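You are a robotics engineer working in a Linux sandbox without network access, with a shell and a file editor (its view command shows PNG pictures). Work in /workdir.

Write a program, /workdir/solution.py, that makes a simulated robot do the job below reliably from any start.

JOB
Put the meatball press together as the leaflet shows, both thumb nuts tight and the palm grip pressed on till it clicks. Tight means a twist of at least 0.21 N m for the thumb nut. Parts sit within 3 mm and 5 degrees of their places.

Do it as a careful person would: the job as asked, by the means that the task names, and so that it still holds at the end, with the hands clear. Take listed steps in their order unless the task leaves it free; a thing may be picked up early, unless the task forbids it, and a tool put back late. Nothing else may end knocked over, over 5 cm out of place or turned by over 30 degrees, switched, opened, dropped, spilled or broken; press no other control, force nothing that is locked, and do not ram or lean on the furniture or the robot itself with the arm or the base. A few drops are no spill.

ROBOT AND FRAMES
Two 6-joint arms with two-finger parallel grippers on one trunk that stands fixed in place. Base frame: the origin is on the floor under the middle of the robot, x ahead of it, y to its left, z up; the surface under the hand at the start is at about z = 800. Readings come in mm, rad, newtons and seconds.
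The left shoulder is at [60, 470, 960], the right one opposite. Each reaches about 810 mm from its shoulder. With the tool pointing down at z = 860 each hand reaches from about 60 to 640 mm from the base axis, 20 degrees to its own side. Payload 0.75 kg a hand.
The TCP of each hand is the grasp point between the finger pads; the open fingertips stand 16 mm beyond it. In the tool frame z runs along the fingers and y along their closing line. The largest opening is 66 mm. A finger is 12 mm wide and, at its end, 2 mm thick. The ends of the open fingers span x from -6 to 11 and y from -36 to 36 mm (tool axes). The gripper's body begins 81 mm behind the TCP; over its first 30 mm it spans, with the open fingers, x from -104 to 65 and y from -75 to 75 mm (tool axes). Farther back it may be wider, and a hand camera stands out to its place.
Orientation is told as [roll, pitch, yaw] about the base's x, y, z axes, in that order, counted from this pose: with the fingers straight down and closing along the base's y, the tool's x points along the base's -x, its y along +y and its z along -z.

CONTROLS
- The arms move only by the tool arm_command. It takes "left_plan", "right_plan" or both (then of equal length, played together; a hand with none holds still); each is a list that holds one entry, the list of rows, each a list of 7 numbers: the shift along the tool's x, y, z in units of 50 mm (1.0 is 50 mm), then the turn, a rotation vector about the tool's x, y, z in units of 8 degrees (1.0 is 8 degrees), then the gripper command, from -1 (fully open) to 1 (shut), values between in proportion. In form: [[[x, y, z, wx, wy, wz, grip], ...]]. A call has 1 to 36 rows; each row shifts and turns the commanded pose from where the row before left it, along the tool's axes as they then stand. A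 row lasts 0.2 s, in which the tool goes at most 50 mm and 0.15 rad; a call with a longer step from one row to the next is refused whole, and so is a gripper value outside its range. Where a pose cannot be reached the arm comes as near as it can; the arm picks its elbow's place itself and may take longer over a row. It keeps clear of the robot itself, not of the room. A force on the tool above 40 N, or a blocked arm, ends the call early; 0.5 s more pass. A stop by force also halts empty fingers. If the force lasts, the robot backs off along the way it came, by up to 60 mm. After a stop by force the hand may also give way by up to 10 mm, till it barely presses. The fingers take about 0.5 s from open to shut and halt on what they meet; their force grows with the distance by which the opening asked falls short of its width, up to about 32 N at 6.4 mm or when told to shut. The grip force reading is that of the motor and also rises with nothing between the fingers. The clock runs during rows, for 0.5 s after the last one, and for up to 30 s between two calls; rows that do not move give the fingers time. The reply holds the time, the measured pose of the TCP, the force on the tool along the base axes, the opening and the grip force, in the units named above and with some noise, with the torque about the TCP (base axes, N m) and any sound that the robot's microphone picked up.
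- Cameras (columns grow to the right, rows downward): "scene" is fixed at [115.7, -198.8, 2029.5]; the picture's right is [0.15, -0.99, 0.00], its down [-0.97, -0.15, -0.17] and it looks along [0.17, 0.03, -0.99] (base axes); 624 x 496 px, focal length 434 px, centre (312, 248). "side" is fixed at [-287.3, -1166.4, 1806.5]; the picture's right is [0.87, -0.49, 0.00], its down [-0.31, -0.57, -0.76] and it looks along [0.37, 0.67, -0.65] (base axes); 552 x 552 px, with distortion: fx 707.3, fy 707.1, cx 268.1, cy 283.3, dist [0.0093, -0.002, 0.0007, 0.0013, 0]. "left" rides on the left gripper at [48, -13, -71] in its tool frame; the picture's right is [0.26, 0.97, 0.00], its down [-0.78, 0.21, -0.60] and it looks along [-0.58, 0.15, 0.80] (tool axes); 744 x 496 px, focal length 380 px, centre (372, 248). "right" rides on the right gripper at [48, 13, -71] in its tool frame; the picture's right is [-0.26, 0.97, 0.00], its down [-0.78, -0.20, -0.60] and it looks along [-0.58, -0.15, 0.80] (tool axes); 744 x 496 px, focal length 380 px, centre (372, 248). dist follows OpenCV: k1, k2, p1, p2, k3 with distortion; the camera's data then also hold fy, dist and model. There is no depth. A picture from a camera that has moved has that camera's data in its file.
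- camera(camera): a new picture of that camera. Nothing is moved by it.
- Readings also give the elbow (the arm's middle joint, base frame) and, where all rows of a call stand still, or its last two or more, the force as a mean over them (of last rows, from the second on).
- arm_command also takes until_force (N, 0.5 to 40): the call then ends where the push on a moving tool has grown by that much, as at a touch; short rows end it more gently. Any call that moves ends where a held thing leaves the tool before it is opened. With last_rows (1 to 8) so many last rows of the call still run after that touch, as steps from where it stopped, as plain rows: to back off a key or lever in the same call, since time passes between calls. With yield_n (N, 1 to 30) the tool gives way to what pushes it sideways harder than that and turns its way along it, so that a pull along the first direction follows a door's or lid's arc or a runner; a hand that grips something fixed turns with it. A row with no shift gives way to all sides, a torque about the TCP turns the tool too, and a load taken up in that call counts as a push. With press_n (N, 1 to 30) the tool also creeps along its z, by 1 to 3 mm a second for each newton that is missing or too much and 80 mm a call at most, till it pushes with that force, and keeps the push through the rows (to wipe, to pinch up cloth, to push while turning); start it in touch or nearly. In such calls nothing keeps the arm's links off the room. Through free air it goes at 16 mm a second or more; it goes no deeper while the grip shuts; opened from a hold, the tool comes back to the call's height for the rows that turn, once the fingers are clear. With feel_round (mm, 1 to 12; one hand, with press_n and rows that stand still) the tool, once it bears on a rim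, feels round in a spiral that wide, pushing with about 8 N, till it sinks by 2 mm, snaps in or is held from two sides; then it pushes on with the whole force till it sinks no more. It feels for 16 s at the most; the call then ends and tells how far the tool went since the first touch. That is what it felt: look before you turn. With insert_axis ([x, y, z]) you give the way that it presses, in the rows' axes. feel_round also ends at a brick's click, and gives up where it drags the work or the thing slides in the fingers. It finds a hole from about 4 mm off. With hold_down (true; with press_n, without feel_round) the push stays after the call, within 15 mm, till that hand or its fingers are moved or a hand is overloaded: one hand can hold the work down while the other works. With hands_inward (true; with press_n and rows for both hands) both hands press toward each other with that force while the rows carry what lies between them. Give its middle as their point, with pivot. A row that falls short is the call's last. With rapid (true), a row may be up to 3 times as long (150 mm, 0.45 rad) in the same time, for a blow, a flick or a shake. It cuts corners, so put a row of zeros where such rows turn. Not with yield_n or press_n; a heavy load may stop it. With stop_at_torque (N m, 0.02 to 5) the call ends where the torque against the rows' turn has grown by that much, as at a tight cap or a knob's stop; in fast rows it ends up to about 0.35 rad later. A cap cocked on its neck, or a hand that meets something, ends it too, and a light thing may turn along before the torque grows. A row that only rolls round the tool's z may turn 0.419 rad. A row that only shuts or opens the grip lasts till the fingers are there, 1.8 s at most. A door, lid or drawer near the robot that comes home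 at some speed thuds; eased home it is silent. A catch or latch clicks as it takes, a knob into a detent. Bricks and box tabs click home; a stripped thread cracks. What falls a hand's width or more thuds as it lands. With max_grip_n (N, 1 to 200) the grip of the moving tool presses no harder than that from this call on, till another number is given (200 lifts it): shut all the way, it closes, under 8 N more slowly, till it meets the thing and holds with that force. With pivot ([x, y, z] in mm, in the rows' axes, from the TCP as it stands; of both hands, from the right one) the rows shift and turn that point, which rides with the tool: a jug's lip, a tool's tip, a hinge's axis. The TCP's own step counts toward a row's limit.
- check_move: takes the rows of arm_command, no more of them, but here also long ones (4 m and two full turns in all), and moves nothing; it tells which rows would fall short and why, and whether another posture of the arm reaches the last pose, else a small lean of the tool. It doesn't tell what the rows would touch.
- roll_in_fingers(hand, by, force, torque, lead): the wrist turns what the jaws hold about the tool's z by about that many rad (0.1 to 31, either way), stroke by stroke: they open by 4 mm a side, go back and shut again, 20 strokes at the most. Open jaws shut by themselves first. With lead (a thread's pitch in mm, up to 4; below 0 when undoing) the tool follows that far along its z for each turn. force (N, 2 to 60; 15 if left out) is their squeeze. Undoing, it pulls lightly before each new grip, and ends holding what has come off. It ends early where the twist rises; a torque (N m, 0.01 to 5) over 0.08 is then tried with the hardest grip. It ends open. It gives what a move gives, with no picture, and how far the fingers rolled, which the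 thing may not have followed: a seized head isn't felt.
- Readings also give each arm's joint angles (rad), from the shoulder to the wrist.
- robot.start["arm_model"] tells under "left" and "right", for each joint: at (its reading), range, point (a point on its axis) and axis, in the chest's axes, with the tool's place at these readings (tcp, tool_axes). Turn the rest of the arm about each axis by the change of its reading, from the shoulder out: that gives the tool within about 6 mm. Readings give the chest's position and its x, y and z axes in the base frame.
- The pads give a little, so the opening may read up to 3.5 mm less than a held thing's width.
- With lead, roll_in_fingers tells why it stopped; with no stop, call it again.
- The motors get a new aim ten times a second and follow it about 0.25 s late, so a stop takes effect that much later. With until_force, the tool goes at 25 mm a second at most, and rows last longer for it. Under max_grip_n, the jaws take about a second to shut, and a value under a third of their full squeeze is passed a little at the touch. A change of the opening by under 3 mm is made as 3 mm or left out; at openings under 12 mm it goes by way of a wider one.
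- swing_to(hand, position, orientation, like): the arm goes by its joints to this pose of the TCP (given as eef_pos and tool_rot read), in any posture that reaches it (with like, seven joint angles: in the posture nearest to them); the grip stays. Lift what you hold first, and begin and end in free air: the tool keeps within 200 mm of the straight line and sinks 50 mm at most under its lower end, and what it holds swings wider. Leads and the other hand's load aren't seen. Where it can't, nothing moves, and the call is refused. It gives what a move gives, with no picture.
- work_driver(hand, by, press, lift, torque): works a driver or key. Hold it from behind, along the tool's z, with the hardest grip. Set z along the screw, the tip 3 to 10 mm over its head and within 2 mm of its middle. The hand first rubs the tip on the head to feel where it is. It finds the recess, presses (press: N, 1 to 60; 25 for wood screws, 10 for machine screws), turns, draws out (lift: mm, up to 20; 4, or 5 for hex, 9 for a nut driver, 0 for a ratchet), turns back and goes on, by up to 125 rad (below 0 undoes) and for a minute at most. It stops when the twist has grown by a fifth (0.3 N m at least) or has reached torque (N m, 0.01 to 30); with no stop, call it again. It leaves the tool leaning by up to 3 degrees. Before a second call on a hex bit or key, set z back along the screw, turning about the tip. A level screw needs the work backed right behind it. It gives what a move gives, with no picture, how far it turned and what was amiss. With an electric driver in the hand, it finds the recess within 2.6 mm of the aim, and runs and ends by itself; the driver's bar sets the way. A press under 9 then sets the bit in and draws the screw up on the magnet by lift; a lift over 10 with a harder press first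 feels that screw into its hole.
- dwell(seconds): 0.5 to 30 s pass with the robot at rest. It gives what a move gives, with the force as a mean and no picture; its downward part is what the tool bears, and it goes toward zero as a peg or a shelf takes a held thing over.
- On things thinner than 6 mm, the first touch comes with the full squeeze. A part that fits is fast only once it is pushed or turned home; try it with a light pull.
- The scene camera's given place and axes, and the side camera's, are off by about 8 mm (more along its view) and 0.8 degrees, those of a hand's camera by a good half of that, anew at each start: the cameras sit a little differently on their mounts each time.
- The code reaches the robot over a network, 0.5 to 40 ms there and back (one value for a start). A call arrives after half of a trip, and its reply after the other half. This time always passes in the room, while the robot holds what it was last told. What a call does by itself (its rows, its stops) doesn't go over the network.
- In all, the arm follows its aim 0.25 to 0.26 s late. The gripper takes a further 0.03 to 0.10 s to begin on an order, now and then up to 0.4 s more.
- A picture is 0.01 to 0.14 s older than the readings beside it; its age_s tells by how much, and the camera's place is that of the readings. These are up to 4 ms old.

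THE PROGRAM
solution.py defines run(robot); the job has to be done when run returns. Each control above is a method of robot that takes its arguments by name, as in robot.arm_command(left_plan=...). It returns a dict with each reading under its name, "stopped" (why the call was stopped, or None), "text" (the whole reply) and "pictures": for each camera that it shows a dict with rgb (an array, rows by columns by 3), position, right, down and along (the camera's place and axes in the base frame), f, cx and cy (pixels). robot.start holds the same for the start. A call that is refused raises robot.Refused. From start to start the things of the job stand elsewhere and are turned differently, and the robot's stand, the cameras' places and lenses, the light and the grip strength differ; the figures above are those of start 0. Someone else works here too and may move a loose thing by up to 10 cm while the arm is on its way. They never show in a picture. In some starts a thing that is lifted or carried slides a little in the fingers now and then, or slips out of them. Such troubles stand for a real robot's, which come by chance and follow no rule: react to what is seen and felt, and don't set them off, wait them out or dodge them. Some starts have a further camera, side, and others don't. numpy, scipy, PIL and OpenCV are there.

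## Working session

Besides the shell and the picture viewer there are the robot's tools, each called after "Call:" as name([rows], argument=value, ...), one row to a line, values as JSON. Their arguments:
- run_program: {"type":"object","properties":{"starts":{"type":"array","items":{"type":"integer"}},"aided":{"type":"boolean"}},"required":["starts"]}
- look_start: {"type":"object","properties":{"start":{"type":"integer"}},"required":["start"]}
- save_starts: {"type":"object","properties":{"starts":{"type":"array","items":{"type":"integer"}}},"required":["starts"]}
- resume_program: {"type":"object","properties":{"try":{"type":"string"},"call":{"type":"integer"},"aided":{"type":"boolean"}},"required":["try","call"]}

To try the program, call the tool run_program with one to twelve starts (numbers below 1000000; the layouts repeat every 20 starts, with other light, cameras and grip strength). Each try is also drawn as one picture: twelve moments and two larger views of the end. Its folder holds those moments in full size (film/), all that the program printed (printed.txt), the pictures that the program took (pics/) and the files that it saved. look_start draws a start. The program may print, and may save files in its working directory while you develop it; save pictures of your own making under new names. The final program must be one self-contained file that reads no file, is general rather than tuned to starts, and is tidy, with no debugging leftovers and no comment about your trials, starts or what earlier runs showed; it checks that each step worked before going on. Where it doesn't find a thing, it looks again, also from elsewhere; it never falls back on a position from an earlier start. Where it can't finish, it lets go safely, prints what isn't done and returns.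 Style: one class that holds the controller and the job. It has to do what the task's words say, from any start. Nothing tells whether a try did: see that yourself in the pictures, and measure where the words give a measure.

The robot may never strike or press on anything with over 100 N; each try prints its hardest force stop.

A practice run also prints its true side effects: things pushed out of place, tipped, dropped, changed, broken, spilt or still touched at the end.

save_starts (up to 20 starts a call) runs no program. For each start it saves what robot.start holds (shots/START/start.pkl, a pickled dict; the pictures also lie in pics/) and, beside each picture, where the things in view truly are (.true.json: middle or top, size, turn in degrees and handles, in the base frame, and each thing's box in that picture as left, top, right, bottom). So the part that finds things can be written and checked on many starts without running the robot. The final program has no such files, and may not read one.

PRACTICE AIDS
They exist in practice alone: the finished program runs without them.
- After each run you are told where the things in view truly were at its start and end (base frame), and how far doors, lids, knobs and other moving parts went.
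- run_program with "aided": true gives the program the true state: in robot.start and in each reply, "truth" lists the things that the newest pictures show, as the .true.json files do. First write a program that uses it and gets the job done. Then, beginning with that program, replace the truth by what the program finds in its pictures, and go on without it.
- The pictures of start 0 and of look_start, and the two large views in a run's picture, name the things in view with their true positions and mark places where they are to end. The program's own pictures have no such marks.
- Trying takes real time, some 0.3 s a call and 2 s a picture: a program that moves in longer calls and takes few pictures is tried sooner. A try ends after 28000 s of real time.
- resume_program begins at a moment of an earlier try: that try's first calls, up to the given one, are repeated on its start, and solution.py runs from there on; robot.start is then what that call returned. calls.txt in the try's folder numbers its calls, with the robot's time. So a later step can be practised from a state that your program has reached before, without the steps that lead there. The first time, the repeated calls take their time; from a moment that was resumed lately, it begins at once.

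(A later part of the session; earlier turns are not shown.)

```bash
cd /workdir/dev; cat src/40_belief.py src/45_search.py
```

```text
    # ------------------------------------------------------------ what is known, and how well

    def new_unknowns(self, spreads):
        """Adds unknowns to the common covariance and tells where they are in it."""
        first = len(self.spread)
        self.spread = np.pad(self.spread, (0, len(spreads)))
        self.spread[first:, first:] = np.diag(np.square(spreads))
        return slice(first, len(self.spread))

    def new_thing(self, sort, pose, spreads):
        """A thing; while a hand holds it, its pose is counted in that hand's tool frame."""
        return Record(kind=sort, pose=pose, slot=self.new_unknowns(spreads), hand=None, seat=None)

    def pose_of(self, item):
        return onto(self.tool_pose(item.hand), item.pose) if item.hand else item.pose

    def reset(self, item, pose, spreads, follows=None, about=None):
        """Gives a thing a new pose, known up to these spreads beyond what is unknown of the thing that it follows."""
        item.pose = pose
        step = np.eye(len(self.spread))
        step[item.slot] = 0
        if follows:
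            step[item.slot, follows.slot] = carry(pose[0] - follows.pose[0])
        self.spread = step @ self.spread @ step.T
        self.loosen([item], spreads, about)

    def loosen(self, items, spreads, about=None):
        """Allows for these things having moved together by about that much."""
        about = items[0].pose[0] if about is None else about
        effect = np.zeros((len(self.spread), 6))
        for item in items:
            effect[item.slot] = carry(item.pose[0] - about) * spreads
        self.spread += effect @ effect.T

    def forget_play(self, hand, angles):
        """What was learnt about the joints' play holds less, the farther they have moved since."""
        arm = self.arm[hand]
        keep = np.exp(-.03 - np.linalg.norm(angles - arm.last_seen) / .25)
        index = np.r_[arm.slot][PLAY]
        arm.errors[PLAY] *= keep
        self.spread[index] *= keep
        self.spread[:, index] *= keep
        self.spread[index, index] += (1 - keep**2) * ARM_SPREAD[PLAY]**2
        arm.last_seen = angles

    def arm_slopes(self, hand, pose_at, about, angles=None):
        """How a pose on an arm twists about a point with each unknown."""
        arm = self.arm[hand]
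        steps = np.diag(ARM_SPREAD * 1e-3)
        positions, axes = pose_at(hand, angles, arm.errors + np.vstack([0 * ARM_SPREAD, steps]))
        slopes = np.zeros((6, len(self.spread)))
        slopes[:, arm.slot] = np.c_[positions[1:] - positions[0],
                                    turn_vector(axes[1:] @ axes[0].T)].T / steps.diagonal()
        return carry(about - positions[0]) @ slopes

    def thing_slopes(self, item):
        """How a thing twists with each unknown."""
        slopes, axes = np.zeros((6, len(self.spread))), np.eye(3)
        if item.hand:
            slopes, axes = self.arm_slopes(item.hand, self.tool_pose,
                                           self.pose_of(item)[0]), self.tool_pose(item.hand)[1]
        slopes[:, item.slot] = np.kron(np.eye(2), axes)
        return slopes

    def correct(self, fit, final=True):
        """Takes a fitted twist, which depends on the unknowns by the fit's slopes, into all that is known."""
        gain = np.linalg.solve(fit.prior, fit.slopes @ self.spread).T
        change = gain @ fit.twist
        for arm in self.arm.values():
            arm.errors = arm.errors + change[arm.slot]
        for item in [self.board, self.base] + self.parts:
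            item.pose = twisted(item.pose, change[item.slot])
        if final:
            self.spread -= gain @ (fit.prior - fit.spread) @ gain.T
            self.spread = (self.spread + self.spread.T) / 2

    # ------------------------------------------------------------ looking

    def blockers(self, item=None):
        """The pieces that may hide a thing, with their poses."""
        return [([piece for piece in other.kind.shape if piece.hides], self.pose_of(other))
                for other in [self.base] + self.parts if other is not item]

    def view_from(self, hand):
        """A new picture from a hand, with the readings that go with it."""
        self.rest()
        view = prepare(self.robot.camera(camera=hand)['pictures'][hand])
        view.hand, view.angles, view.opening = hand, self.joints(hand), self.width(hand)
        centres, radii = self.balls(OTHER[hand], self.joints(OTHER[hand])[None], self.width(OTHER[hand]))
        view.balls = np.c_[centres[0], radii]
        return view

    def observe_fingers(self, views):
        """Finds from a hand's own fingertips how its camera is mounted."""
        hand, origin = views[0].hand, (np.zeros(3), np.eye(3))
        for final in (False, True)[len(views) == 1:]:
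            mount = twisted(self.arm[hand].eye, self.arm[hand].errors[MOUNT])
            slopes = np.zeros((6, len(self.spread)))
            slopes[:, self.arm[hand].slot][:, MOUNT] = -carry(-mount[0])
            prior = slopes @ self.spread @ slopes.T + FIT_FLOOR
            own = [Record(**{**vars(view), 'eye': mount, 'balls': view.balls[:0]}) for view in views]
            fit = best_alignment(own, finger_outline, origin, prior, (), self.rng)
            if fit.quality > .4 and fit.surprise < 40:
                fit.slopes, fit.prior = slopes, prior
                self.correct(fit, final)

    def cover_fingers(self, view):
        """Rules out the part of a view that the hand's own fingers take up."""
        mount = twisted(self.arm[view.hand].eye, self.arm[view.hand].errors[MOUNT])
        covered = np.zeros(view.free.shape, np.uint8)
        for side in (-1, 1):
            corners = np.array([(x, side * (view.opening / 2 + y), z) for z, x0, x1, y0, y1 in FINGER[:5]
                                for x, y in ((x0, y0), (x1, y0), (x0, y1), (x1 - .25 * (y1 - y0), y1))])
            cv2.fillConvexPoly(covered, cv2.convexHull(project(view, corners, mount).astype(np.int32)), 1)
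        view.free &= cv2.dilate(covered, np.ones((7, 7), np.uint8)) == 0

    def trial(self, view, item):
        """Fits a thing to a view, as far as what is known allows."""
        view.eye, pose = self.eye_pose(view.hand, view.angles), self.pose_of(item)
        if not in_view(view, pose[0] + pose[1] @ item.kind.middle, np.hypot(item.kind.radius, item.kind.height / 2)):
            return Record(good=False, quality=0., count=0., support=0., surprise=0.)
        slopes = self.thing_slopes(item) - self.arm_slopes(view.hand, self.eye_pose, pose[0], view.angles)
        prior = slopes @ self.spread @ slopes.T + FIT_FLOOR
        fit = best_alignment([view], partial(outline, item.kind), pose, prior, self.blockers(item), self.rng)
        fit.good = fit.quality > .25 and fit.support * fit.quality > 1.5 + .4 * min(fit.blur, 12) and fit.surprise < 45
        fit.slopes, fit.prior = slopes, prior
        return fit

    def allow_for_jolt(self, item):
        """Allows for a thing having hung on its way down to its seat, or been pushed."""
        if item.seat:
            self.loosen([item], [1.5, 1.5, 5, .08, .08, .01])
        else:
            riders = [part for part in self.parts if part.seat and item is self.base]
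            self.loosen([item] + riders, [6, 6, .2, .003, .003, .07])

    def observe(self, view, item, wary=False):
        """Fits a thing to a view; if wary, also as it may be after a jolt. A good fit corrects all that is known."""
        fit = self.trial(view, item)
        if wary and fit.count and fit.quality < .7:
            calm = self.spread.copy()
            self.allow_for_jolt(item)
            jolted = self.trial(view, item)
            if jolted.good and jolted.support > fit.support + .14 * jolted.count + 3:
                fit = jolted
            else:
                self.spread = calm
        for _ in range(2):
            if fit.good and item is self.base and np.linalg.norm(fit.twist * [1, 1, 1, 300, 300, 300]) > 10:
                self.correct(fit, final=False)
                fit = self.trial(view, item)
        if fit.good:
            self.correct(fit)
        view.eye = self.eye_pose(view.hand, view.angles)
        return fit

    def retrace(self, part, views):
        """Looks whether a held part has slid in the fingers, and takes its new pose if one suits the views clearly better."""
        def merit(pose):
            part.pose = pose
            return np.mean([even_merit(self.trial(view, part)) for view in views])

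        tool, before, calm = self.tool_pose(part.hand), part.pose, self.spread.copy()
        best, found = 1.1 * merit(before) + .04, None
        if best > .55:
            return
        twist = np.kron(np.eye(2), tool[1]) @ carry(before[0] - PAD) * [4, .7, 4, .02, .14, .03]
        self.loosen([part], [.5, .3, .5, .005, .01, .005], PAD)
        for down, ahead in ((0, 0), (8, 0), (16, 0), (24, 0), (-8, 0), (0, 9), (0, -9)):
            start = raised(onto(tool, before), -down)
            start = start[0] + np.cross(UP, tool[1][:, 1]) * ahead, start[1]
            fit = best_alignment(views, partial(outline, part.kind), start, twist @ twist.T + FIT_FLOOR,
                                 self.blockers(part), self.rng)
            if fit.count:
                score = merit(onto(inverse(tool),
                                   twisted(start, fit.twist))) - np.linalg.norm(part.pose[0] - before[0]) / 700
                if score > best:
                    best, found = score, part.pose
        part.pose = found or before
        self.spread = calm
        if found:
            self.loosen([part], [1.5, .7, 1.5, .02, .04, .02], PAD)

    def look(self, hand, *wanted):
        """Takes a picture and fits the base, the board, the parts nearby and at last the wanted things to it."""
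        view = self.view_from(hand)
        if not self.arm[hand].held:
            self.observe_fingers([view])
        self.cover_fingers(view)
        for each in HANDS:
            self.forget_play(each, self.joints(each))
        eye = self.eye_pose(hand)[0]
        others = [part for part in self.parts if not part.hand and not any(part is item for item in wanted)
                  and np.linalg.norm(part.pose[0] - eye) < 330]
        self.base.fit = self.observe(view, self.base)
        if self.base.fit.count > 40 and not self.base.fit.good:
            self.base.fit = self.observe(view, self.base, wary=True)
        for item in [self.board] + others:
            item.fit = self.observe(view, item)
        for item in wanted:
            item.fit = self.observe(view, item, wary=True)
        return view

    # ------------------------------------------------------------ finding things

    def likely_places(self, sort, lean, views, low, high):
        """The resting poses with this lean (degrees), within a stretch of the board, at which the views suit a part best."""
        lying = lean % 180 > 0
        step = np.clip(sort.radius / 7, 2.5 + lying, 6)
        cell, span = 22 * step, max(sort.radius, lying * sort.height / 2)
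        yaws = np.arange(0, np.pi * (1 + (lying and not sort.reversible)),
                         1.3 * step / span) if lying or not sort.round else [0.]
        square = np.stack(np.meshgrid(*[np.arange(0, cell - 1, step)] * 2), -1).reshape(-1, 2)
        press = [self.base] + [part for part in self.parts if part.seat]
        ground = ground_heights([(onto(inverse(self.board.pose), item.pose),
                                  [piece for piece in solids(item.kind) if piece.half[0] > 12])
                                 for item in press])
        found = []
        for corner in product(np.arange(low[0], high[0], cell), np.arange(low[1], high[1], cell)):
            places = corner + square[(corner + square <= high).all(1)]
            middle = onto(self.board.pose, (np.r_[places.mean(0), sort.height / 2], np.eye(3)))[0]
            seeing = [view for view in views if in_view(view, middle, cell / 3)
                      and np.linalg.norm(view.eye[0] - middle) < 480 + cell / 2]
            for yaw in yaws if seeing else ():
                poses = onto(self.board.pose,
                             resting_poses(sort, places, spin(2, yaw) @ spin(1, np.radians(lean)), ground))
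                total, shown = np.sum([contrast(view, sort, poses, .6 * step) for view in seeing], 0)
                scores = total / (shown + .5)
                found += [(scores[i], poses[0][i], poses[1][i]) for i in np.argsort(-scores)[:12]]
        best = []
        for score, position, axes in sorted(found, key=lambda entry: -entry[0]):
            if score > .08 and len(best) < 12 and all(np.linalg.norm(position - other[0]) > max(.7 * span, 12)
                                                      for other in best):
                best.append((position, axes))
        return best

    def candidates(self, sort, views, poses):
        """Fits of a sort of part to the views, from each of these poses. In rating a fit, each view may be a little off."""
        fits, model, blockers = [], partial(outline, sort), self.blockers()
        for pose in poses:
            lean = .01 + .07 * (pose[1][2, 2] < .999 or not sort.round or abs(pose[0][2] - self.base.pose[0][2]) > 1)
            prior = np.diag([*[2 + sort.radius / 25] * 2, 30 * lean, lean, lean, .001 if sort.round
                             and abs(pose[1][2, 2]) > .8 else .05])**2
            near = [view for view in views if np.linalg.norm(view.eye[0] - pose[0]) < 520]
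            fit = best_alignment(near, model, pose, prior, blockers, self.rng)
            if fit.quality > .1:
                fit.kind, fit.pose, fit.hand = sort, twisted(pose, fit.twist), None
                singly = [align([view], model, fit.pose, VIEW_DOUBT, blockers, self.rng) for view in near]
                support, count = np.sum([(each.support - each.surprise / 2, each.count) for each in singly], 0)
                misses = sum(other is sort and np.linalg.norm(place - fit.pose[0]) < 12 for other, place in self.misses)
                middle = (fit.pose[0] + fit.pose[1] @ sort.middle - self.board.pose[0]) @ self.board.pose[1]
                change = self.changes[np.linalg.norm((TABLE_GRID - middle)[..., :2], axis=2) < 7].max(initial=0)
                fit.merit = support / (count + 30) - fit.surprise / 400 - .06 * misses + np.clip(.7 * change - .05, 0, .14)
                fit.evidence = (fit.merit - .15) * np.sqrt(count)
                fits.append(fit)
        return fits

    def overlaps(self, sort, pose, things=None):
        """Whether a part at this pose would share its room with one of these things, or with any that is known."""
        cover = thing_balls(sort)
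        centres = pose[0] + cover[:, :3] @ pose[1].T
        return any((distance_to(piece, (centres - item.pose[0]) @ item.pose[1]) < .4 * cover[:, 3]).any()
                   for item in ([self.base] + self.parts if things is None else things) if not item.hand
                   for piece in solids(item.kind))

    def find(self, views, least, fallen=False, low=(-140, -425), high=(155, 440)):
        """Adds those of the unknown parts that the views show within a stretch of the board: standing, or also as after a fall."""
        for view in views:
            view.eye = self.eye_pose(view.hand, view.angles)
        fits = []
        for sort in {sort.name: sort for sort in self.unknown_parts()}.values():
            poses = [pose for lean in (0, *sort.lies * fallen)
                     for pose in self.likely_places(sort, lean, views, low, high)]
            fits += [fit for fit in self.candidates(sort, views, poses) if not self.overlaps(fit.kind, fit.pose)]
            for seat in self.seats_due() if fallen and self.seats_due()[0].kind is sort else ():
                poses = [raised(self.seat_pose(seat), rise) for rise in np.arange(-seat.sinks, seat.drop + 4, 5)]
                fits += [fit for fit in self.candidates(sort, views, poses) if self.over(fit.pose, seat)]
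        added = []
        fits = [fit for fit in fits if not any(rival.kind is fit.kind and rival.evidence > fit.evidence
                                               and self.overlaps(fit.kind, fit.pose, [rival]) for rival in fits)]
        for fit in sorted(fits, key=lambda fit: -fit.merit):
            if fit.merit > least and any(sort is fit.kind
                                         for sort in self.unknown_parts()) and not self.overlaps(fit.kind, fit.pose, added):
                added.append(self.new_thing(fit.kind, fit.pose, np.sqrt(fit.spread.diagonal())
                                            + [1, 1, .2, 0, 0, .005]))
                self.parts.append(added[-1])
        self.unseen = [UNSEEN_PARTS] if self.unknown_parts() else []

    def study(self, views):
        """Learns from the first views how the arms truly stand, and where the base and the board are."""
        for hand in HANDS:
            self.observe_fingers([view for view in views if view.hand == hand])
        for view in views:
            self.cover_fingers(view)
            self.forget_play(view.hand, view.angles)
            for item in (self.base, self.board):
                self.observe(view, item)

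    def tour(self, hand, stops, take_view):
        """Takes a hand's camera to these stops (see SURVEY) and yields its views."""
        for x, y, distance, slope, swing, roll, opening in stops:
            target = onto(self.board.pose, (np.array([x, y * SIDE[hand], 20]), np.eye(3)))[0]
            bearing = bearing_of(target - SHOULDER[hand]) + swing * SIDE[hand]
            angles = self.viewpoint(hand, target, distance, slope, bearing, roll * SIDE[hand], self.parts)
            if angles is not None:
                self.travel(hand, angles, opening)
                yield take_view(hand)

    def overview(self, view):
        """The looks, and last the density of edges, that the fixed camera's view shows at each point of the table round the board."""
        spots = project(view, TABLE_GRID, self.first_sight.eye).astype(np.float32)
        layers = [*view.maps[[PLAIN, RED, BRASS, BLACK]],
                  np.sqrt(view.tensor[..., 0] + view.tensor[..., 2]) / view.tensor[..., 3]]
        return np.array([cv2.remap(layer, spots, None, cv2.INTER_LINEAR) for layer in layers])

    def arrivals(self):
        """Up to two points, in the board's axes, where the fixed camera shows something new that is no known thing."""
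        first = self.first_sight
        change = self.overview(prepare(self.robot.camera(camera=first.camera)['pictures'][first.camera])) - first.layers
        strength = cv2.GaussianBlur(np.abs(change[:-1]).max(0), (0, 0),
                                    2) * (cv2.GaussianBlur(change[-1], (0, 0), 4) > -.005)
        for item in [self.base] + self.parts:
            position, axes = onto(inverse(self.board.pose), item.pose)
            hits = first_hit(solids(item.kind), (first.eye[0] - position) @ axes,
                             (TABLE_GRID.reshape(-1, 3) - position) @ axes, 16)
            strength[np.isfinite(hits).reshape(strength.shape)] = 0
        points, self.changes = [], strength.copy()
        while strength.max() > .12 and len(points) < 2:
            points.append(TABLE_GRID.reshape(-1, 3)[strength.argmax()])
            strength[np.linalg.norm(TABLE_GRID - points[-1], axis=2) < 80] = 0
        return points

    def survey(self):
        """Finds the board, the base and the loose parts."""
        self.board = self.new_thing(BOARD, None, [3, 3, .05, 1e-4, 1e-4, .005])
        self.base = self.new_thing(BASE, None, [3, 3, .1, 3e-4, 3e-4, .02])
        self.board.pose = rectangle_in(prepare(self.robot.start['pictures']['scene']), BOARD, *BOARD_REGION)[0]
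        self.base.pose = raised(self.board.pose, BOARD_FLOOR)
        for hand in HANDS:
            self.park(hand)
        for camera in [name for name in ('scene', 'side') if name in self.robot.start['pictures']]:
            view = prepare(self.robot.camera(camera=camera)['pictures'][camera])
            board, blue = rectangle_in(view, BOARD, *BOARD_REGION)
            base, red = rectangle_in(view, BASE, board[0] + UP * BOARD_FLOOR, (60, 300))
            if min(blue, red) > .2:
                self.board.pose, self.base.pose = board, base
                self.first_sight = Record(camera=camera, eye=onto(inverse(board), view.eye), layers=None)
                self.first_sight.layers = self.overview(view)
                break
        else:
            raise self.Trouble('the base on its board was not found')
        self.loosen([self.board, self.base], [15, 15, 0, 0, 0, .014])
        views = []
        for hand in HANDS:
            views += self.tour(hand, SURVEY, self.view_from)
            self.park(hand)
        self.study(views)
        self.find(views, .2)

    def unknown_parts(self):
        """The sort of each part whose whereabouts are not known."""
        sorts = [seat.kind for step in self.steps for seat in step]
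        for part in self.parts:
            sorts.pop([sort.name for sort in sorts].index(part.kind.name))
        return sorts

    def seats_due(self):
        """The free seats of the first step that is not done."""
        return next((free for step in self.steps if (free := [seat for seat in step if not seat.part])), [])

    def over(self, pose, seat):
        """Whether a part at this pose is in line with a seat."""
        return np.linalg.norm((pose[0] - self.seat_pose(seat)[0])[:2]) < 7 and lean_of(pose[1]) < 25

    def sits(self, pose, seat):
        """Whether a part at this pose is down on a seat."""
        miss = pose[0] - self.seat_pose(seat)[0] + UP * seat.sinks
        return np.hypot(*miss[:2]) < 3.5 and miss[2] < 2.5 and lean_of(pose[1]) < (8 if seat.kind is RING else 4.5)

    def forget(self, part):
        """Gives up a part's place; the search for it will begin there."""
        self.last_known = (self.pose_of(part)[0] - self.board.pose[0]) @ self.board.pose[1]
        self.parts = [other for other in self.parts if other is not part]
        if part.hand:
            self.arm[part.hand].held = None

    def search(self):
        """Looks for the parts whose whereabouts are not known: where something has turned up, where one last was, and all over."""
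        for hand in HANDS:
            self.park(hand)
        stages = []
        for (x, y, _), reach, least in [(point, 55, .3) for point in self.arrivals()] + [(self.last_known, 130, .3)]:
            nearest = 'left' if y > 0 else 'right'
            stops = [(x - 40, abs(y), 300, 70, 0, 0, FULL_OPENING)]
            stops += [(x - 30, abs(y), 260, 45, .6 * side, .3 * side, FULL_OPENING) for side in (1, -1)]
            stages.append((nearest, stops, least, (max(x - reach, -160), y - reach), (x + reach, y + reach)))
        stages += [(nearest, SURVEY, .3), (OTHER[nearest], SURVEY, .17)]
        views, self.unseen = [], [UNSEEN_PARTS]
        for hand, stops, least, *limits in stages:
            self.park(OTHER[hand])
            views += self.tour(hand, stops, self.look)
            self.find(views, least, True, *limits)
            if not self.unseen:
                return
        raise self.Trouble('not found: ' + ', '.join(sort.name for sort in self.unknown_parts()))
```

```bash
cd /workdir/dev; cat src/50_handling.py src/60_nuts.py src/70_job.py src/99_tail.py
```

```text
    # ------------------------------------------------------------ taking a part

    def holds(self, hand, sort):
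        return -min(5.5, .7 * sort.width) < self.width(hand) - sort.width < 8

    def confirm_hold(self, plan):
        if not self.holds(plan.hand, plan.part.kind):
            self.forget(plan.part)
            raise self.Trouble(f'the {plan.part.kind.name} is not in the fingers')

    def take(self, plan):
        """Grips a part."""
        hand, part, sort = plan.hand, plan.part, plan.part.kind
        part.pose = plan.origin
        self.park(OTHER[hand])
        self.travel(hand, self.reach(hand, backed(onto(part.pose, plan.grip), APPROACH)),
                    min(sort.width + 14, FULL_OPENING))
        self.loosen([part], [1, 1, .2, .003, .003, .01])
        self.look(hand, part)
        self.misses.append((sort, part.pose[0]))
        if part.fit.count and not part.fit.good:
            self.forget(part)
            raise self.Trouble(f'the {sort.name} is not where it was')
        self.settle(hand, backed(onto(part.pose, plan.grip), APPROACH), across=2.5, along=2.5)
        self.slide(hand, onto(part.pose, plan.grip), 8)
        self.look(hand, part)
        self.settle(hand, onto(part.pose, plan.grip), across=1, along=1)
        self.grip(hand, 0, 4)
        self.arm[hand].goal, plan.origin = self.joints(hand), part.pose
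        position, axes = onto(inverse(self.tool_pose(hand)), part.pose)
        position[1] = sort.offset - axes[1, 2] * sort.grip_at
        self.reset(part, (position, axes), [1.5, .7, 1.5, .02, .04, .02], about=PAD)
        part.hand, self.arm[hand].held = hand, part
        self.confirm_hold(plan)
        self.misses.pop()

    def inspect(self, plan, hands):
        """Measures, through these hands' cameras, how a part lies in the fingers and how it stands to the press."""
        self.confirm_hold(plan)
        self.loosen([plan.part], [.6, .15, .6, .005, .02, .005], PAD)
        views = [self.look(hand) for hand in hands]
        self.retrace(plan.part, views)
        for view in views:
            plan.part.fit = self.observe(view, plan.part)

    # ------------------------------------------------------------ fitting it

    def height(self, part):
        return self.pose_of(part)[0][2] - self.base.pose[0][2]

    def aim(self, plan, height):
        """The tool's pose with the held part upright at this height, in line with the thing that guides it."""
        point = onto(plan.guide.pose, (np.array([0, plan.seat.y, height - self.height(plan.guide)]), np.eye(3)))[0]
        return onto((point, self.base.pose[1] @ spin(2, plan.yaw)), inverse(plan.part.pose))

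    def allow_for_touch(self):
        """The press stands loose and its parts have play, so each touch may shift them."""
        fitted = [part for part in self.parts if part.seat]
        self.loosen([self.base] + fitted, [1.2, 1.2, 0, 0, 0, .012])
        for part in fitted:
            self.loosen([part], [.3, .3, .1, .004, .004, 0 if part.kind.round else .004])

    def lift(self, plan):
        """Raises a part that has just been gripped, as far as there is room, and looks how it lies in the fingers."""
        hand, rises = plan.hand, np.arange(0, 46, 9)
        position, axes = self.tool_pose(hand)
        angles = self.readings_for(hand, position + np.outer(rises, UP), np.broadcast_to(axes, (len(rises), 3, 3)))
        gaps = self.clearance(hand, angles, self.width(hand))
        self.slide(hand, (position + UP * rises[np.cumprod(gaps > min(gaps[0], 3) - 2).sum() - 1], axes), 8)
        self.inspect(plan, [hand])

    def bring(self, plan):
        """Carries a part to above its seat, unless it is there, and takes the other hand's camera to where it sees that from the side."""
        hand, seat, part = plan.hand, plan.seat, plan.part
        plan.guide, plan.watchers = self.guide(seat.gates[0][0]), [hand]
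        if self.over(self.pose_of(part), seat):
            plan.yaw = self.yaw_on_base(part)
        else:
            self.lift(plan)
            yaws = np.radians(np.arange(0, 360, 5 if part.kind.round else 180))
            costs = self.rate_placings(hand, part, seat, onto((np.zeros(3), spin(2, yaws)), inverse(part.pose)))
            if np.isinf(costs.min()):
                raise self.Trouble(f'the {part.kind.name} cannot be fitted as it lies in the fingers')
            plan.yaw = yaws[costs.argmin()]
            above = np.array([self.readings_for(hand, *self.aim(plan, seat.z + seat.drop + rise))
                              for rise in (26, 20, 14)])
            self.travel(hand, above[np.argmax(np.minimum(self.clearance(hand, above, self.width(hand), part), 8))])
        stages = [self.arm[hand].goal] + [self.reach(hand, self.aim(plan, seat.z + share * seat.drop))
                                          for share in (.5, 0)]
        target = self.seat_pose(seat)[0] + UP * (.35 * seat.drop + 8)
        across = bearing_of(self.tool_pose(hand)[1][:, 2]) + SIDE[hand] * np.pi / 2
        natural = bearing_of(target - SHOULDER[OTHER[hand]])
        angles = self.viewpoint(OTHER[hand], target, 190 + .4 * seat.drop, 25,
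                                natural + .5 * wrap(across - natural, np.pi), 0, [self.base], stages)
        if angles is not None:
            self.travel(OTHER[hand], angles, FULL_OPENING)
            plan.watchers = [OTHER[hand], hand]
        self.inspect(plan, plan.watchers)

    def yaw_on_base(self, part):
        """How a part is turned on the base; for one that spans the posts, the nearest way that it fits."""
        yaw = bearing_of(self.pose_of(part)[1][:, 0] @ self.base.pose[1])
        return yaw if part.kind.round else yaw - wrap(yaw, np.pi)

    def line_up(self, plan, height):
        """Brings a held part over its guide, by sight."""
        ends = [0] if plan.part.kind.round else POSTS
        for _ in range(3):
            points = [onto(plan.part.pose, (np.array([0, y, 0]), np.eye(3)))[0] for y in ends]
            miss = self.miss(plan.hand, self.aim(plan, height), points)
            self.settle(plan.hand, self.aim(plan, height), points, .5 + .2 * (len(ends) - 1), 1)
            if (miss < [1.5, 12]).all():
                return
            self.inspect(plan, plan.watchers)

    def wiggle(self, plan, start, end, radius):
        """Lowers a held part from one height to another: straight, or in three circles of this radius."""
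        rows = np.arange(1, 27 if radius else 10)
        circles = spin(2, rows * 2 * np.pi / 8)[..., 0] * radius * np.minimum(np.minimum(rows, rows[-1] - rows) / 3,
                                                                              1)[:, None]
        position, axes = self.aim(plan, start)
        positions = position + circles + np.minimum(rows / (rows[-1] - 1),
                                                    1)[:, None] * (self.aim(plan, end)[0] - position)
        self.follow(plan.hand, self.reach(plan.hand, (positions, np.broadcast_to(axes, (len(rows), 3, 3)))),
                    touching=True)
        self.allow_for_touch()
        self.confirm_hold(plan)

    def relax(self, hand):
        """Takes the load off whatever the tool touches."""
        self.slide(hand, raised(self.tool_pose(hand), .5), touching=True)

    def thread(self, plan, entry):
        """Gets a held part onto or into its guide, which begins at this height."""
        enough = max(entry - 4, plan.seat.z + 2.5)
        for _ in range(4):
            self.line_up(plan, entry + 4)
            for above, below, radius in ((4, 8, 0), (2, 9, 2), (2, 10, 3.5)):
                self.wiggle(plan, entry + above, max(entry - below, plan.seat.z - 5), radius)
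                if self.height(plan.part) < enough:
                    break
            else:
                self.slide(plan.hand, raised(self.tool_pose(plan.hand), max(entry + 6 - self.height(plan.part), 2)), 5)
            self.inspect(plan, plan.watchers)
            if self.height(plan.part) < enough:
                return
        raise self.Trouble(f'the {plan.part.kind.name} does not go on')

    def lower(self, plan):
        """Takes a held part all the way down to its seat; the ring, whose inside has no room for a finger, only to where it drops on."""
        seat, part = plan.seat, plan.part
        if part.kind is RING:
            for count, rise in enumerate((4, 0, 0)):
                if count:
                    self.inspect(plan, plan.watchers)
                fingertips = (FINGER_RIDGE[2:4] - part.pose[0]) @ part.pose[1][:, 2]
                self.line_up(plan, max(seat.z, seat.gates[0][1] + .7 - fingertips.min()) + rise)
            return
        for sort, entry in seat.gates:
            plan.guide = self.guide(sort)
            if self.height(part) > entry + 20:
                self.slide(plan.hand, self.aim(plan, entry + 7), 5)
                self.inspect(plan, plan.watchers)
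            if self.height(part) > entry - 4:
                self.thread(plan, entry)
        if self.height(part) > seat.z + 1.5:
            self.slide(plan.hand, self.aim(plan, seat.z - 4), 7, touching=True)
            self.allow_for_touch()
            self.confirm_hold(plan)
        for radius in (1.2, 2.5):
            if self.height(part) > seat.z + 2.5:
                self.wiggle(plan, self.height(part), max(self.height(part) - 12, seat.z - 5), radius)
        if self.height(part) > seat.z + 2.5:
            self.inspect(plan, plan.watchers)
        if self.height(part) > seat.z + 2.5:
            raise self.Trouble(f'the {part.kind.name} sticks above its seat')

    def centre(self, plan):
        """Moves a part within its seat's play onto the axis of the base, so that the plays of the stack do not add up."""
        plan.guide = self.base
        self.settle(plan.hand, self.aim(plan, plan.seat.z + 1.5), [plan.part.pose[0]], .8, 1.5)

    def let_go(self, hand, pose, spreads):
        """Opens the fingers round a part, which then has about this pose, and draws the hand back."""
        part = self.arm[hand].held
        self.relax(hand)
        self.grip(hand, min(part.kind.width + 9, FULL_OPENING), 3)
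        self.arm[hand].held = part.hand = None
        self.reset(part, pose, spreads, self.base)
        self.back_off(hand)

    def release(self, plan):
        """Leaves a part on its seat, and looks whether it has stayed there."""
        part, seat = plan.part, plan.seat
        pose = self.seat_pose(seat)[0] - UP * seat.sinks, self.base.pose[1] @ spin(2, plan.yaw)
        self.let_go(plan.hand, pose, [.8, .8, .7, .01, .01, .008])
        part.seat = seat
        self.allow_for_touch()
        support = count = 0
        for hand in plan.watchers:
            self.look(hand, part)
            support, count = support + part.fit.support, count + part.fit.count
        if support < .13 * (count - 30):
            self.forget(part)
            raise self.Trouble(f'the {part.kind.name} has not stayed on its seat')
        if not self.sits(part.pose, seat) and part.kind is not PALM_GRIP:
            part.seat = None
            raise self.Trouble(f'the {part.kind.name} is not down on its seat')
        seat.part = part

    def put_aside(self, plan):
        """Lifts a held part clear and lays it on a free stretch of the board; one that may topple there has to be found anew."""
        hand, part, seat = plan.hand, plan.part, plan.seat
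        clear = seat.z + seat.drop + 14 if self.over(self.pose_of(part), seat) else 40
        if self.height(part) < clear - 8:
            self.slide(hand, raised(self.tool_pose(hand), clear - self.height(part)), 6)
        self.park(OTHER[hand])
        pose = self.choose_resting_place(hand)
        self.travel(hand, self.reach(hand, raised(pose, 35)))
        self.inspect(plan, [hand])
        self.slide(hand, pose, 5)
        self.settle(hand, pose, across=3, along=1.5)
        self.let_go(hand, self.pose_of(part), [2, 2, 1, .02, .02, .03])
        if lean_of(part.pose[1]) > 8:
            self.forget(part)

    def back_off(self, hand):
        """Draws an open hand away from what is between its fingers: backwards, or else more upwards."""
        position, axes = self.tool_pose(hand)
        options = []
        for back, rise in ((45, 3), (40, 15), (30, 30), (15, 40), (25, 3), (0, 45), (0, 20)):
            way = UP * rise - axes[:, 2] * back
            angles = self.readings_for(hand, position + np.outer([.2, .4, .7, 1], way),
                                       np.broadcast_to(axes, (4, 3, 3)))
            gaps = self.clearance(hand, angles, self.width(hand))
            options.append((min(gaps.min(), 1) + min(gaps[-1], 6) / 6 - len(options) / 4, way))
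        self.slide(hand, (position + max(options, key=lambda option: option[0])[1], axes), 8)

    def press_home(self, plan):
        """Pushes the held palm grip down, ever harder, till it clicks."""
        self.relax(plan.hand)
        place = self.arm[plan.hand].goal
        for push in np.arange(8, 44, 3):
            moved = self.follow(plan.hand, [place] * 3, touching=True, push=push)
            clicked = any(word in self.reply['text'].partition('heard:')[2] for word in ('snap', 'click'))
            if clicked or not moved:
                break
        self.follow(plan.hand, [self.joints(plan.hand)] * 4, touching=True)
        if not clicked:
            raise self.Trouble('the palm grip does not click')

    # ------------------------------------------------------------ tightening the nuts

    def on_nut(self, nut, height, headings, tilt):
        """Tool poses that grip a nut, at this height on its post, from these headings."""
        headings = np.asarray(headings, float)
        grips = self.grip_poses(NUT, headings, np.full(headings.shape, tilt), np.zeros(headings.shape))
        return onto(self.base.pose, (grips[0] + [0, nut.seat.y, 0] + np.multiply.outer(height, UP), grips[1]))

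    def choose_strokes(self, nut):
        """The hand, the tilt and the headings for the longest and easiest strokes on a nut."""
        headings, best = np.radians(np.arange(180, -181, -6)), Record(cost=np.inf)
        for hand, tilt in product(HANDS, np.radians([28, 35, 45])):
            stages = [(*backed(self.on_nut(nut, height, headings, tilt), back), 42)
                      for height, back in ((NUT_HOME, 0), (nut.seat.z, 20))]
            costs = self.rate_poses(hand, stages, [nut])
            for steps in (5, 4, 3, 2):
                windows = np.lib.stride_tricks.sliding_window_view(costs, 4 * steps + 1)
                cost = windows.mean(1) + .5 * windows.max(1) + 12 / steps + ((np.degrees(tilt) - NUT.tilt) / 12)**2
                if cost.min() < best.cost:
                    best = Record(cost=cost.min(), hand=hand, tilt=tilt,
                                  headings=headings[cost.argmin():][:4 * steps + 1:4], free=[])
        if np.isinf(best.cost):
            raise self.Trouble('no hand can turn the thumb nut')
        return best

    def swing(self, nut, start, end):
        """Turns the hand round a nut from one heading to another, and tells the twist (N m) that then works against tightening."""
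        strokes = nut.strokes
        share = np.r_[eased(int(1 + abs(end - start) / .1)), 1]
        self.follow(strokes.hand,
                    self.reach(strokes.hand, self.on_nut(nut, strokes.height, start + share * (end - start),
                                                         strokes.tilt)), touching=True)
        lever = (self.tool_pose(strokes.hand)[0] - self.seat_pose(nut.seat)[0]) / 1000
        return self.reply[strokes.hand + '_moment'][2] + np.cross(lever, self.reply[strokes.hand + '_force'])[2]

    def stroke(self, nut):
        """Grips a nut, turns it on and lets go. Tells whether it is tight."""
        strokes, hand = nut.strokes, nut.strokes.hand
        self.settle(hand, self.on_nut(nut, strokes.height, strokes.headings[0], strokes.tilt), across=.8, along=1)
        self.grip(hand, 0, 4)
        if not self.holds(hand, NUT):
            raise self.Trouble('the fingers missed the thumb nut')
        heading, twists, rise = strokes.headings[0], [], 0.
        while heading > strokes.headings[-1] + .01 and rise < NUT_TWIST:
            wanted = heading - .08 if rise > .1 or strokes.snug else strokes.headings[strokes.headings < heading - .01][0]
            twists.append(self.swing(nut, heading, wanted))
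            heading = wanted
            if len(strokes.free) > 1:
                rise = twists[-1] - np.interp(-heading, -strokes.headings[1:], np.median(strokes.free, 0))
        strokes.snug = rise > .1
        if len(twists) == len(strokes.headings) - 1 and not strokes.snug:
            strokes.free.append(twists)
        strokes.height = max(strokes.height - THREAD_PITCH * (strokes.headings[0] - heading) / (2 * np.pi),
                             NUT_HOME + .3)
        self.grip(hand, 42)
        if rise < NUT_TWIST:
            self.swing(nut, heading, strokes.headings[0])
        self.arm[hand].goal = self.joints(hand)
        return rise >= NUT_TWIST

    def tighten(self, nut):
        """Runs a nut down its post, stroke by stroke, till it is tight."""
        if not hasattr(nut, 'strokes'):
            nut.strokes = self.choose_strokes(nut)
            nut.strokes.height, nut.strokes.snug = nut.seat.z, False
        strokes, hand = nut.strokes, nut.strokes.hand
        self.park(OTHER[hand])
        first = self.on_nut(nut, strokes.height, strokes.headings[0], strokes.tilt)
        self.travel(hand, self.reach(hand, backed(first, 40)), 42)
        self.look(hand, nut)
        self.slide(hand, self.on_nut(nut, strokes.height, strokes.headings[0], strokes.tilt))
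        for count in range(int(60 / np.ptp(strokes.headings))):
            if count % 5 == 0:
                self.look(hand, nut)
            tight = self.stroke(nut)
            self.allow_for_touch()
            self.reset(nut, raised(self.seat_pose(nut.seat), strokes.height - nut.seat.z), [.4, .4, .7, .01, .01, 0],
                       self.base)
            if tight:
                return self.back_off(hand)
        raise self.Trouble('a thumb nut does not get tight')

    # ------------------------------------------------------------ the job

    def fit_part(self):
        """Fits a loose part to one of the seats that are due; one that lies too awkwardly for that is first laid down anew."""
        if self.unknown_parts():
            self.search()
        seats = self.seats_due()
        parts = [part for part in self.parts if part.kind is seats[0].kind and not part.seat]
        for part, seat in product(parts, seats):
            if self.sits(part.pose, seat) and part.kind is not PALM_GRIP:
                part.seat, seat.part = seat, part
                return
            if self.over(part.pose, seat):
                parts, seats = [part], [seat]
        plan = self.choose_grip(parts, seats, DEPTHS[:1])
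        if plan.cost > 15:
            plan = self.choose_grip(parts, seats, DEPTHS)
        if plan.strain > 14:
            easiest = self.choose_any_grip(getattr(plan, 'part', parts[0]), seats[0])
            plan = easiest if easiest.cost + 5 < plan.strain else plan
        if np.isinf(plan.cost):
            self.misses.append((parts[0].kind, parts[0].pose[0]))
            self.forget(parts[0])
            raise self.Trouble(f'there is no way to grip the {seats[0].kind.name}')
        self.tried.append(plan)
        self.take(plan)
        if not plan.direct:
            raise self.Trouble(f'the {seats[0].kind.name} has to be laid down anew')
        self.bring(plan)
        self.lower(plan)
        if any(seats[0].kind is sort for sort in (CUP, DIE, BARREL)):
            self.centre(plan)
        if seats[0].kind is PALM_GRIP:
            self.press_home(plan)
        self.release(plan)

    def recover(self):
        """Frees the hands after a step that went wrong."""
        for hand in HANDS:
            part = self.arm[hand].held
            if part and self.holds(hand, part.kind):
                self.put_aside(self.tried[-1])
                continue
            if part:
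                self.forget(part)
            if self.clearance(hand, self.joints(hand)[None], self.width(hand))[0] < 5:
                self.grip(hand, min(self.width(hand) + 10, FULL_OPENING))
                self.back_off(hand)

    def attempt(self, action, *arguments):
        """Does a step, and does it anew where it goes wrong."""
        for count in range(ATTEMPTS):
            try:
                if count:
                    self.recover()
                return action(*arguments)
            except self.mishaps as trouble:
                print('Trouble:', trouble)
        raise self.Trouble(f'a step went wrong {ATTEMPTS} times')

    def assemble(self):
        """Finds the things and goes through the leaflet's steps."""
        self.attempt(self.survey)
        for step in self.steps:
            while not all(seat.part for seat in step):
                self.tried = []
                self.attempt(self.fit_part)
            if step[0].kind is NUT and not self.tight:
                for seat in step + step[:1]:
                    self.attempt(self.tighten, seat.part)
                self.tight = True

    def withdraw(self):
        """Sets down what a hand still holds, and takes both hands away."""
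        self.recover()
        for hand in HANDS:
            self.park(hand)

    def work(self):
        """Does the job, clears the hands and tells what is not done."""
        for stage in (self.assemble, partial(self.attempt, self.withdraw)):
            try:
                stage()
            except self.Trouble as trouble:
                print('Giving up:', trouble)
        undone = [f'fitting the {seat.kind.name}' for step in self.steps for seat in step if not seat.part]
        undone += ['tightening the thumb nuts'] * (not self.tight)
        print('Not done: ' + ', '.join(undone) if undone else 'The press is put together.')

def run(robot):
    PressAssembler(robot).work()
```

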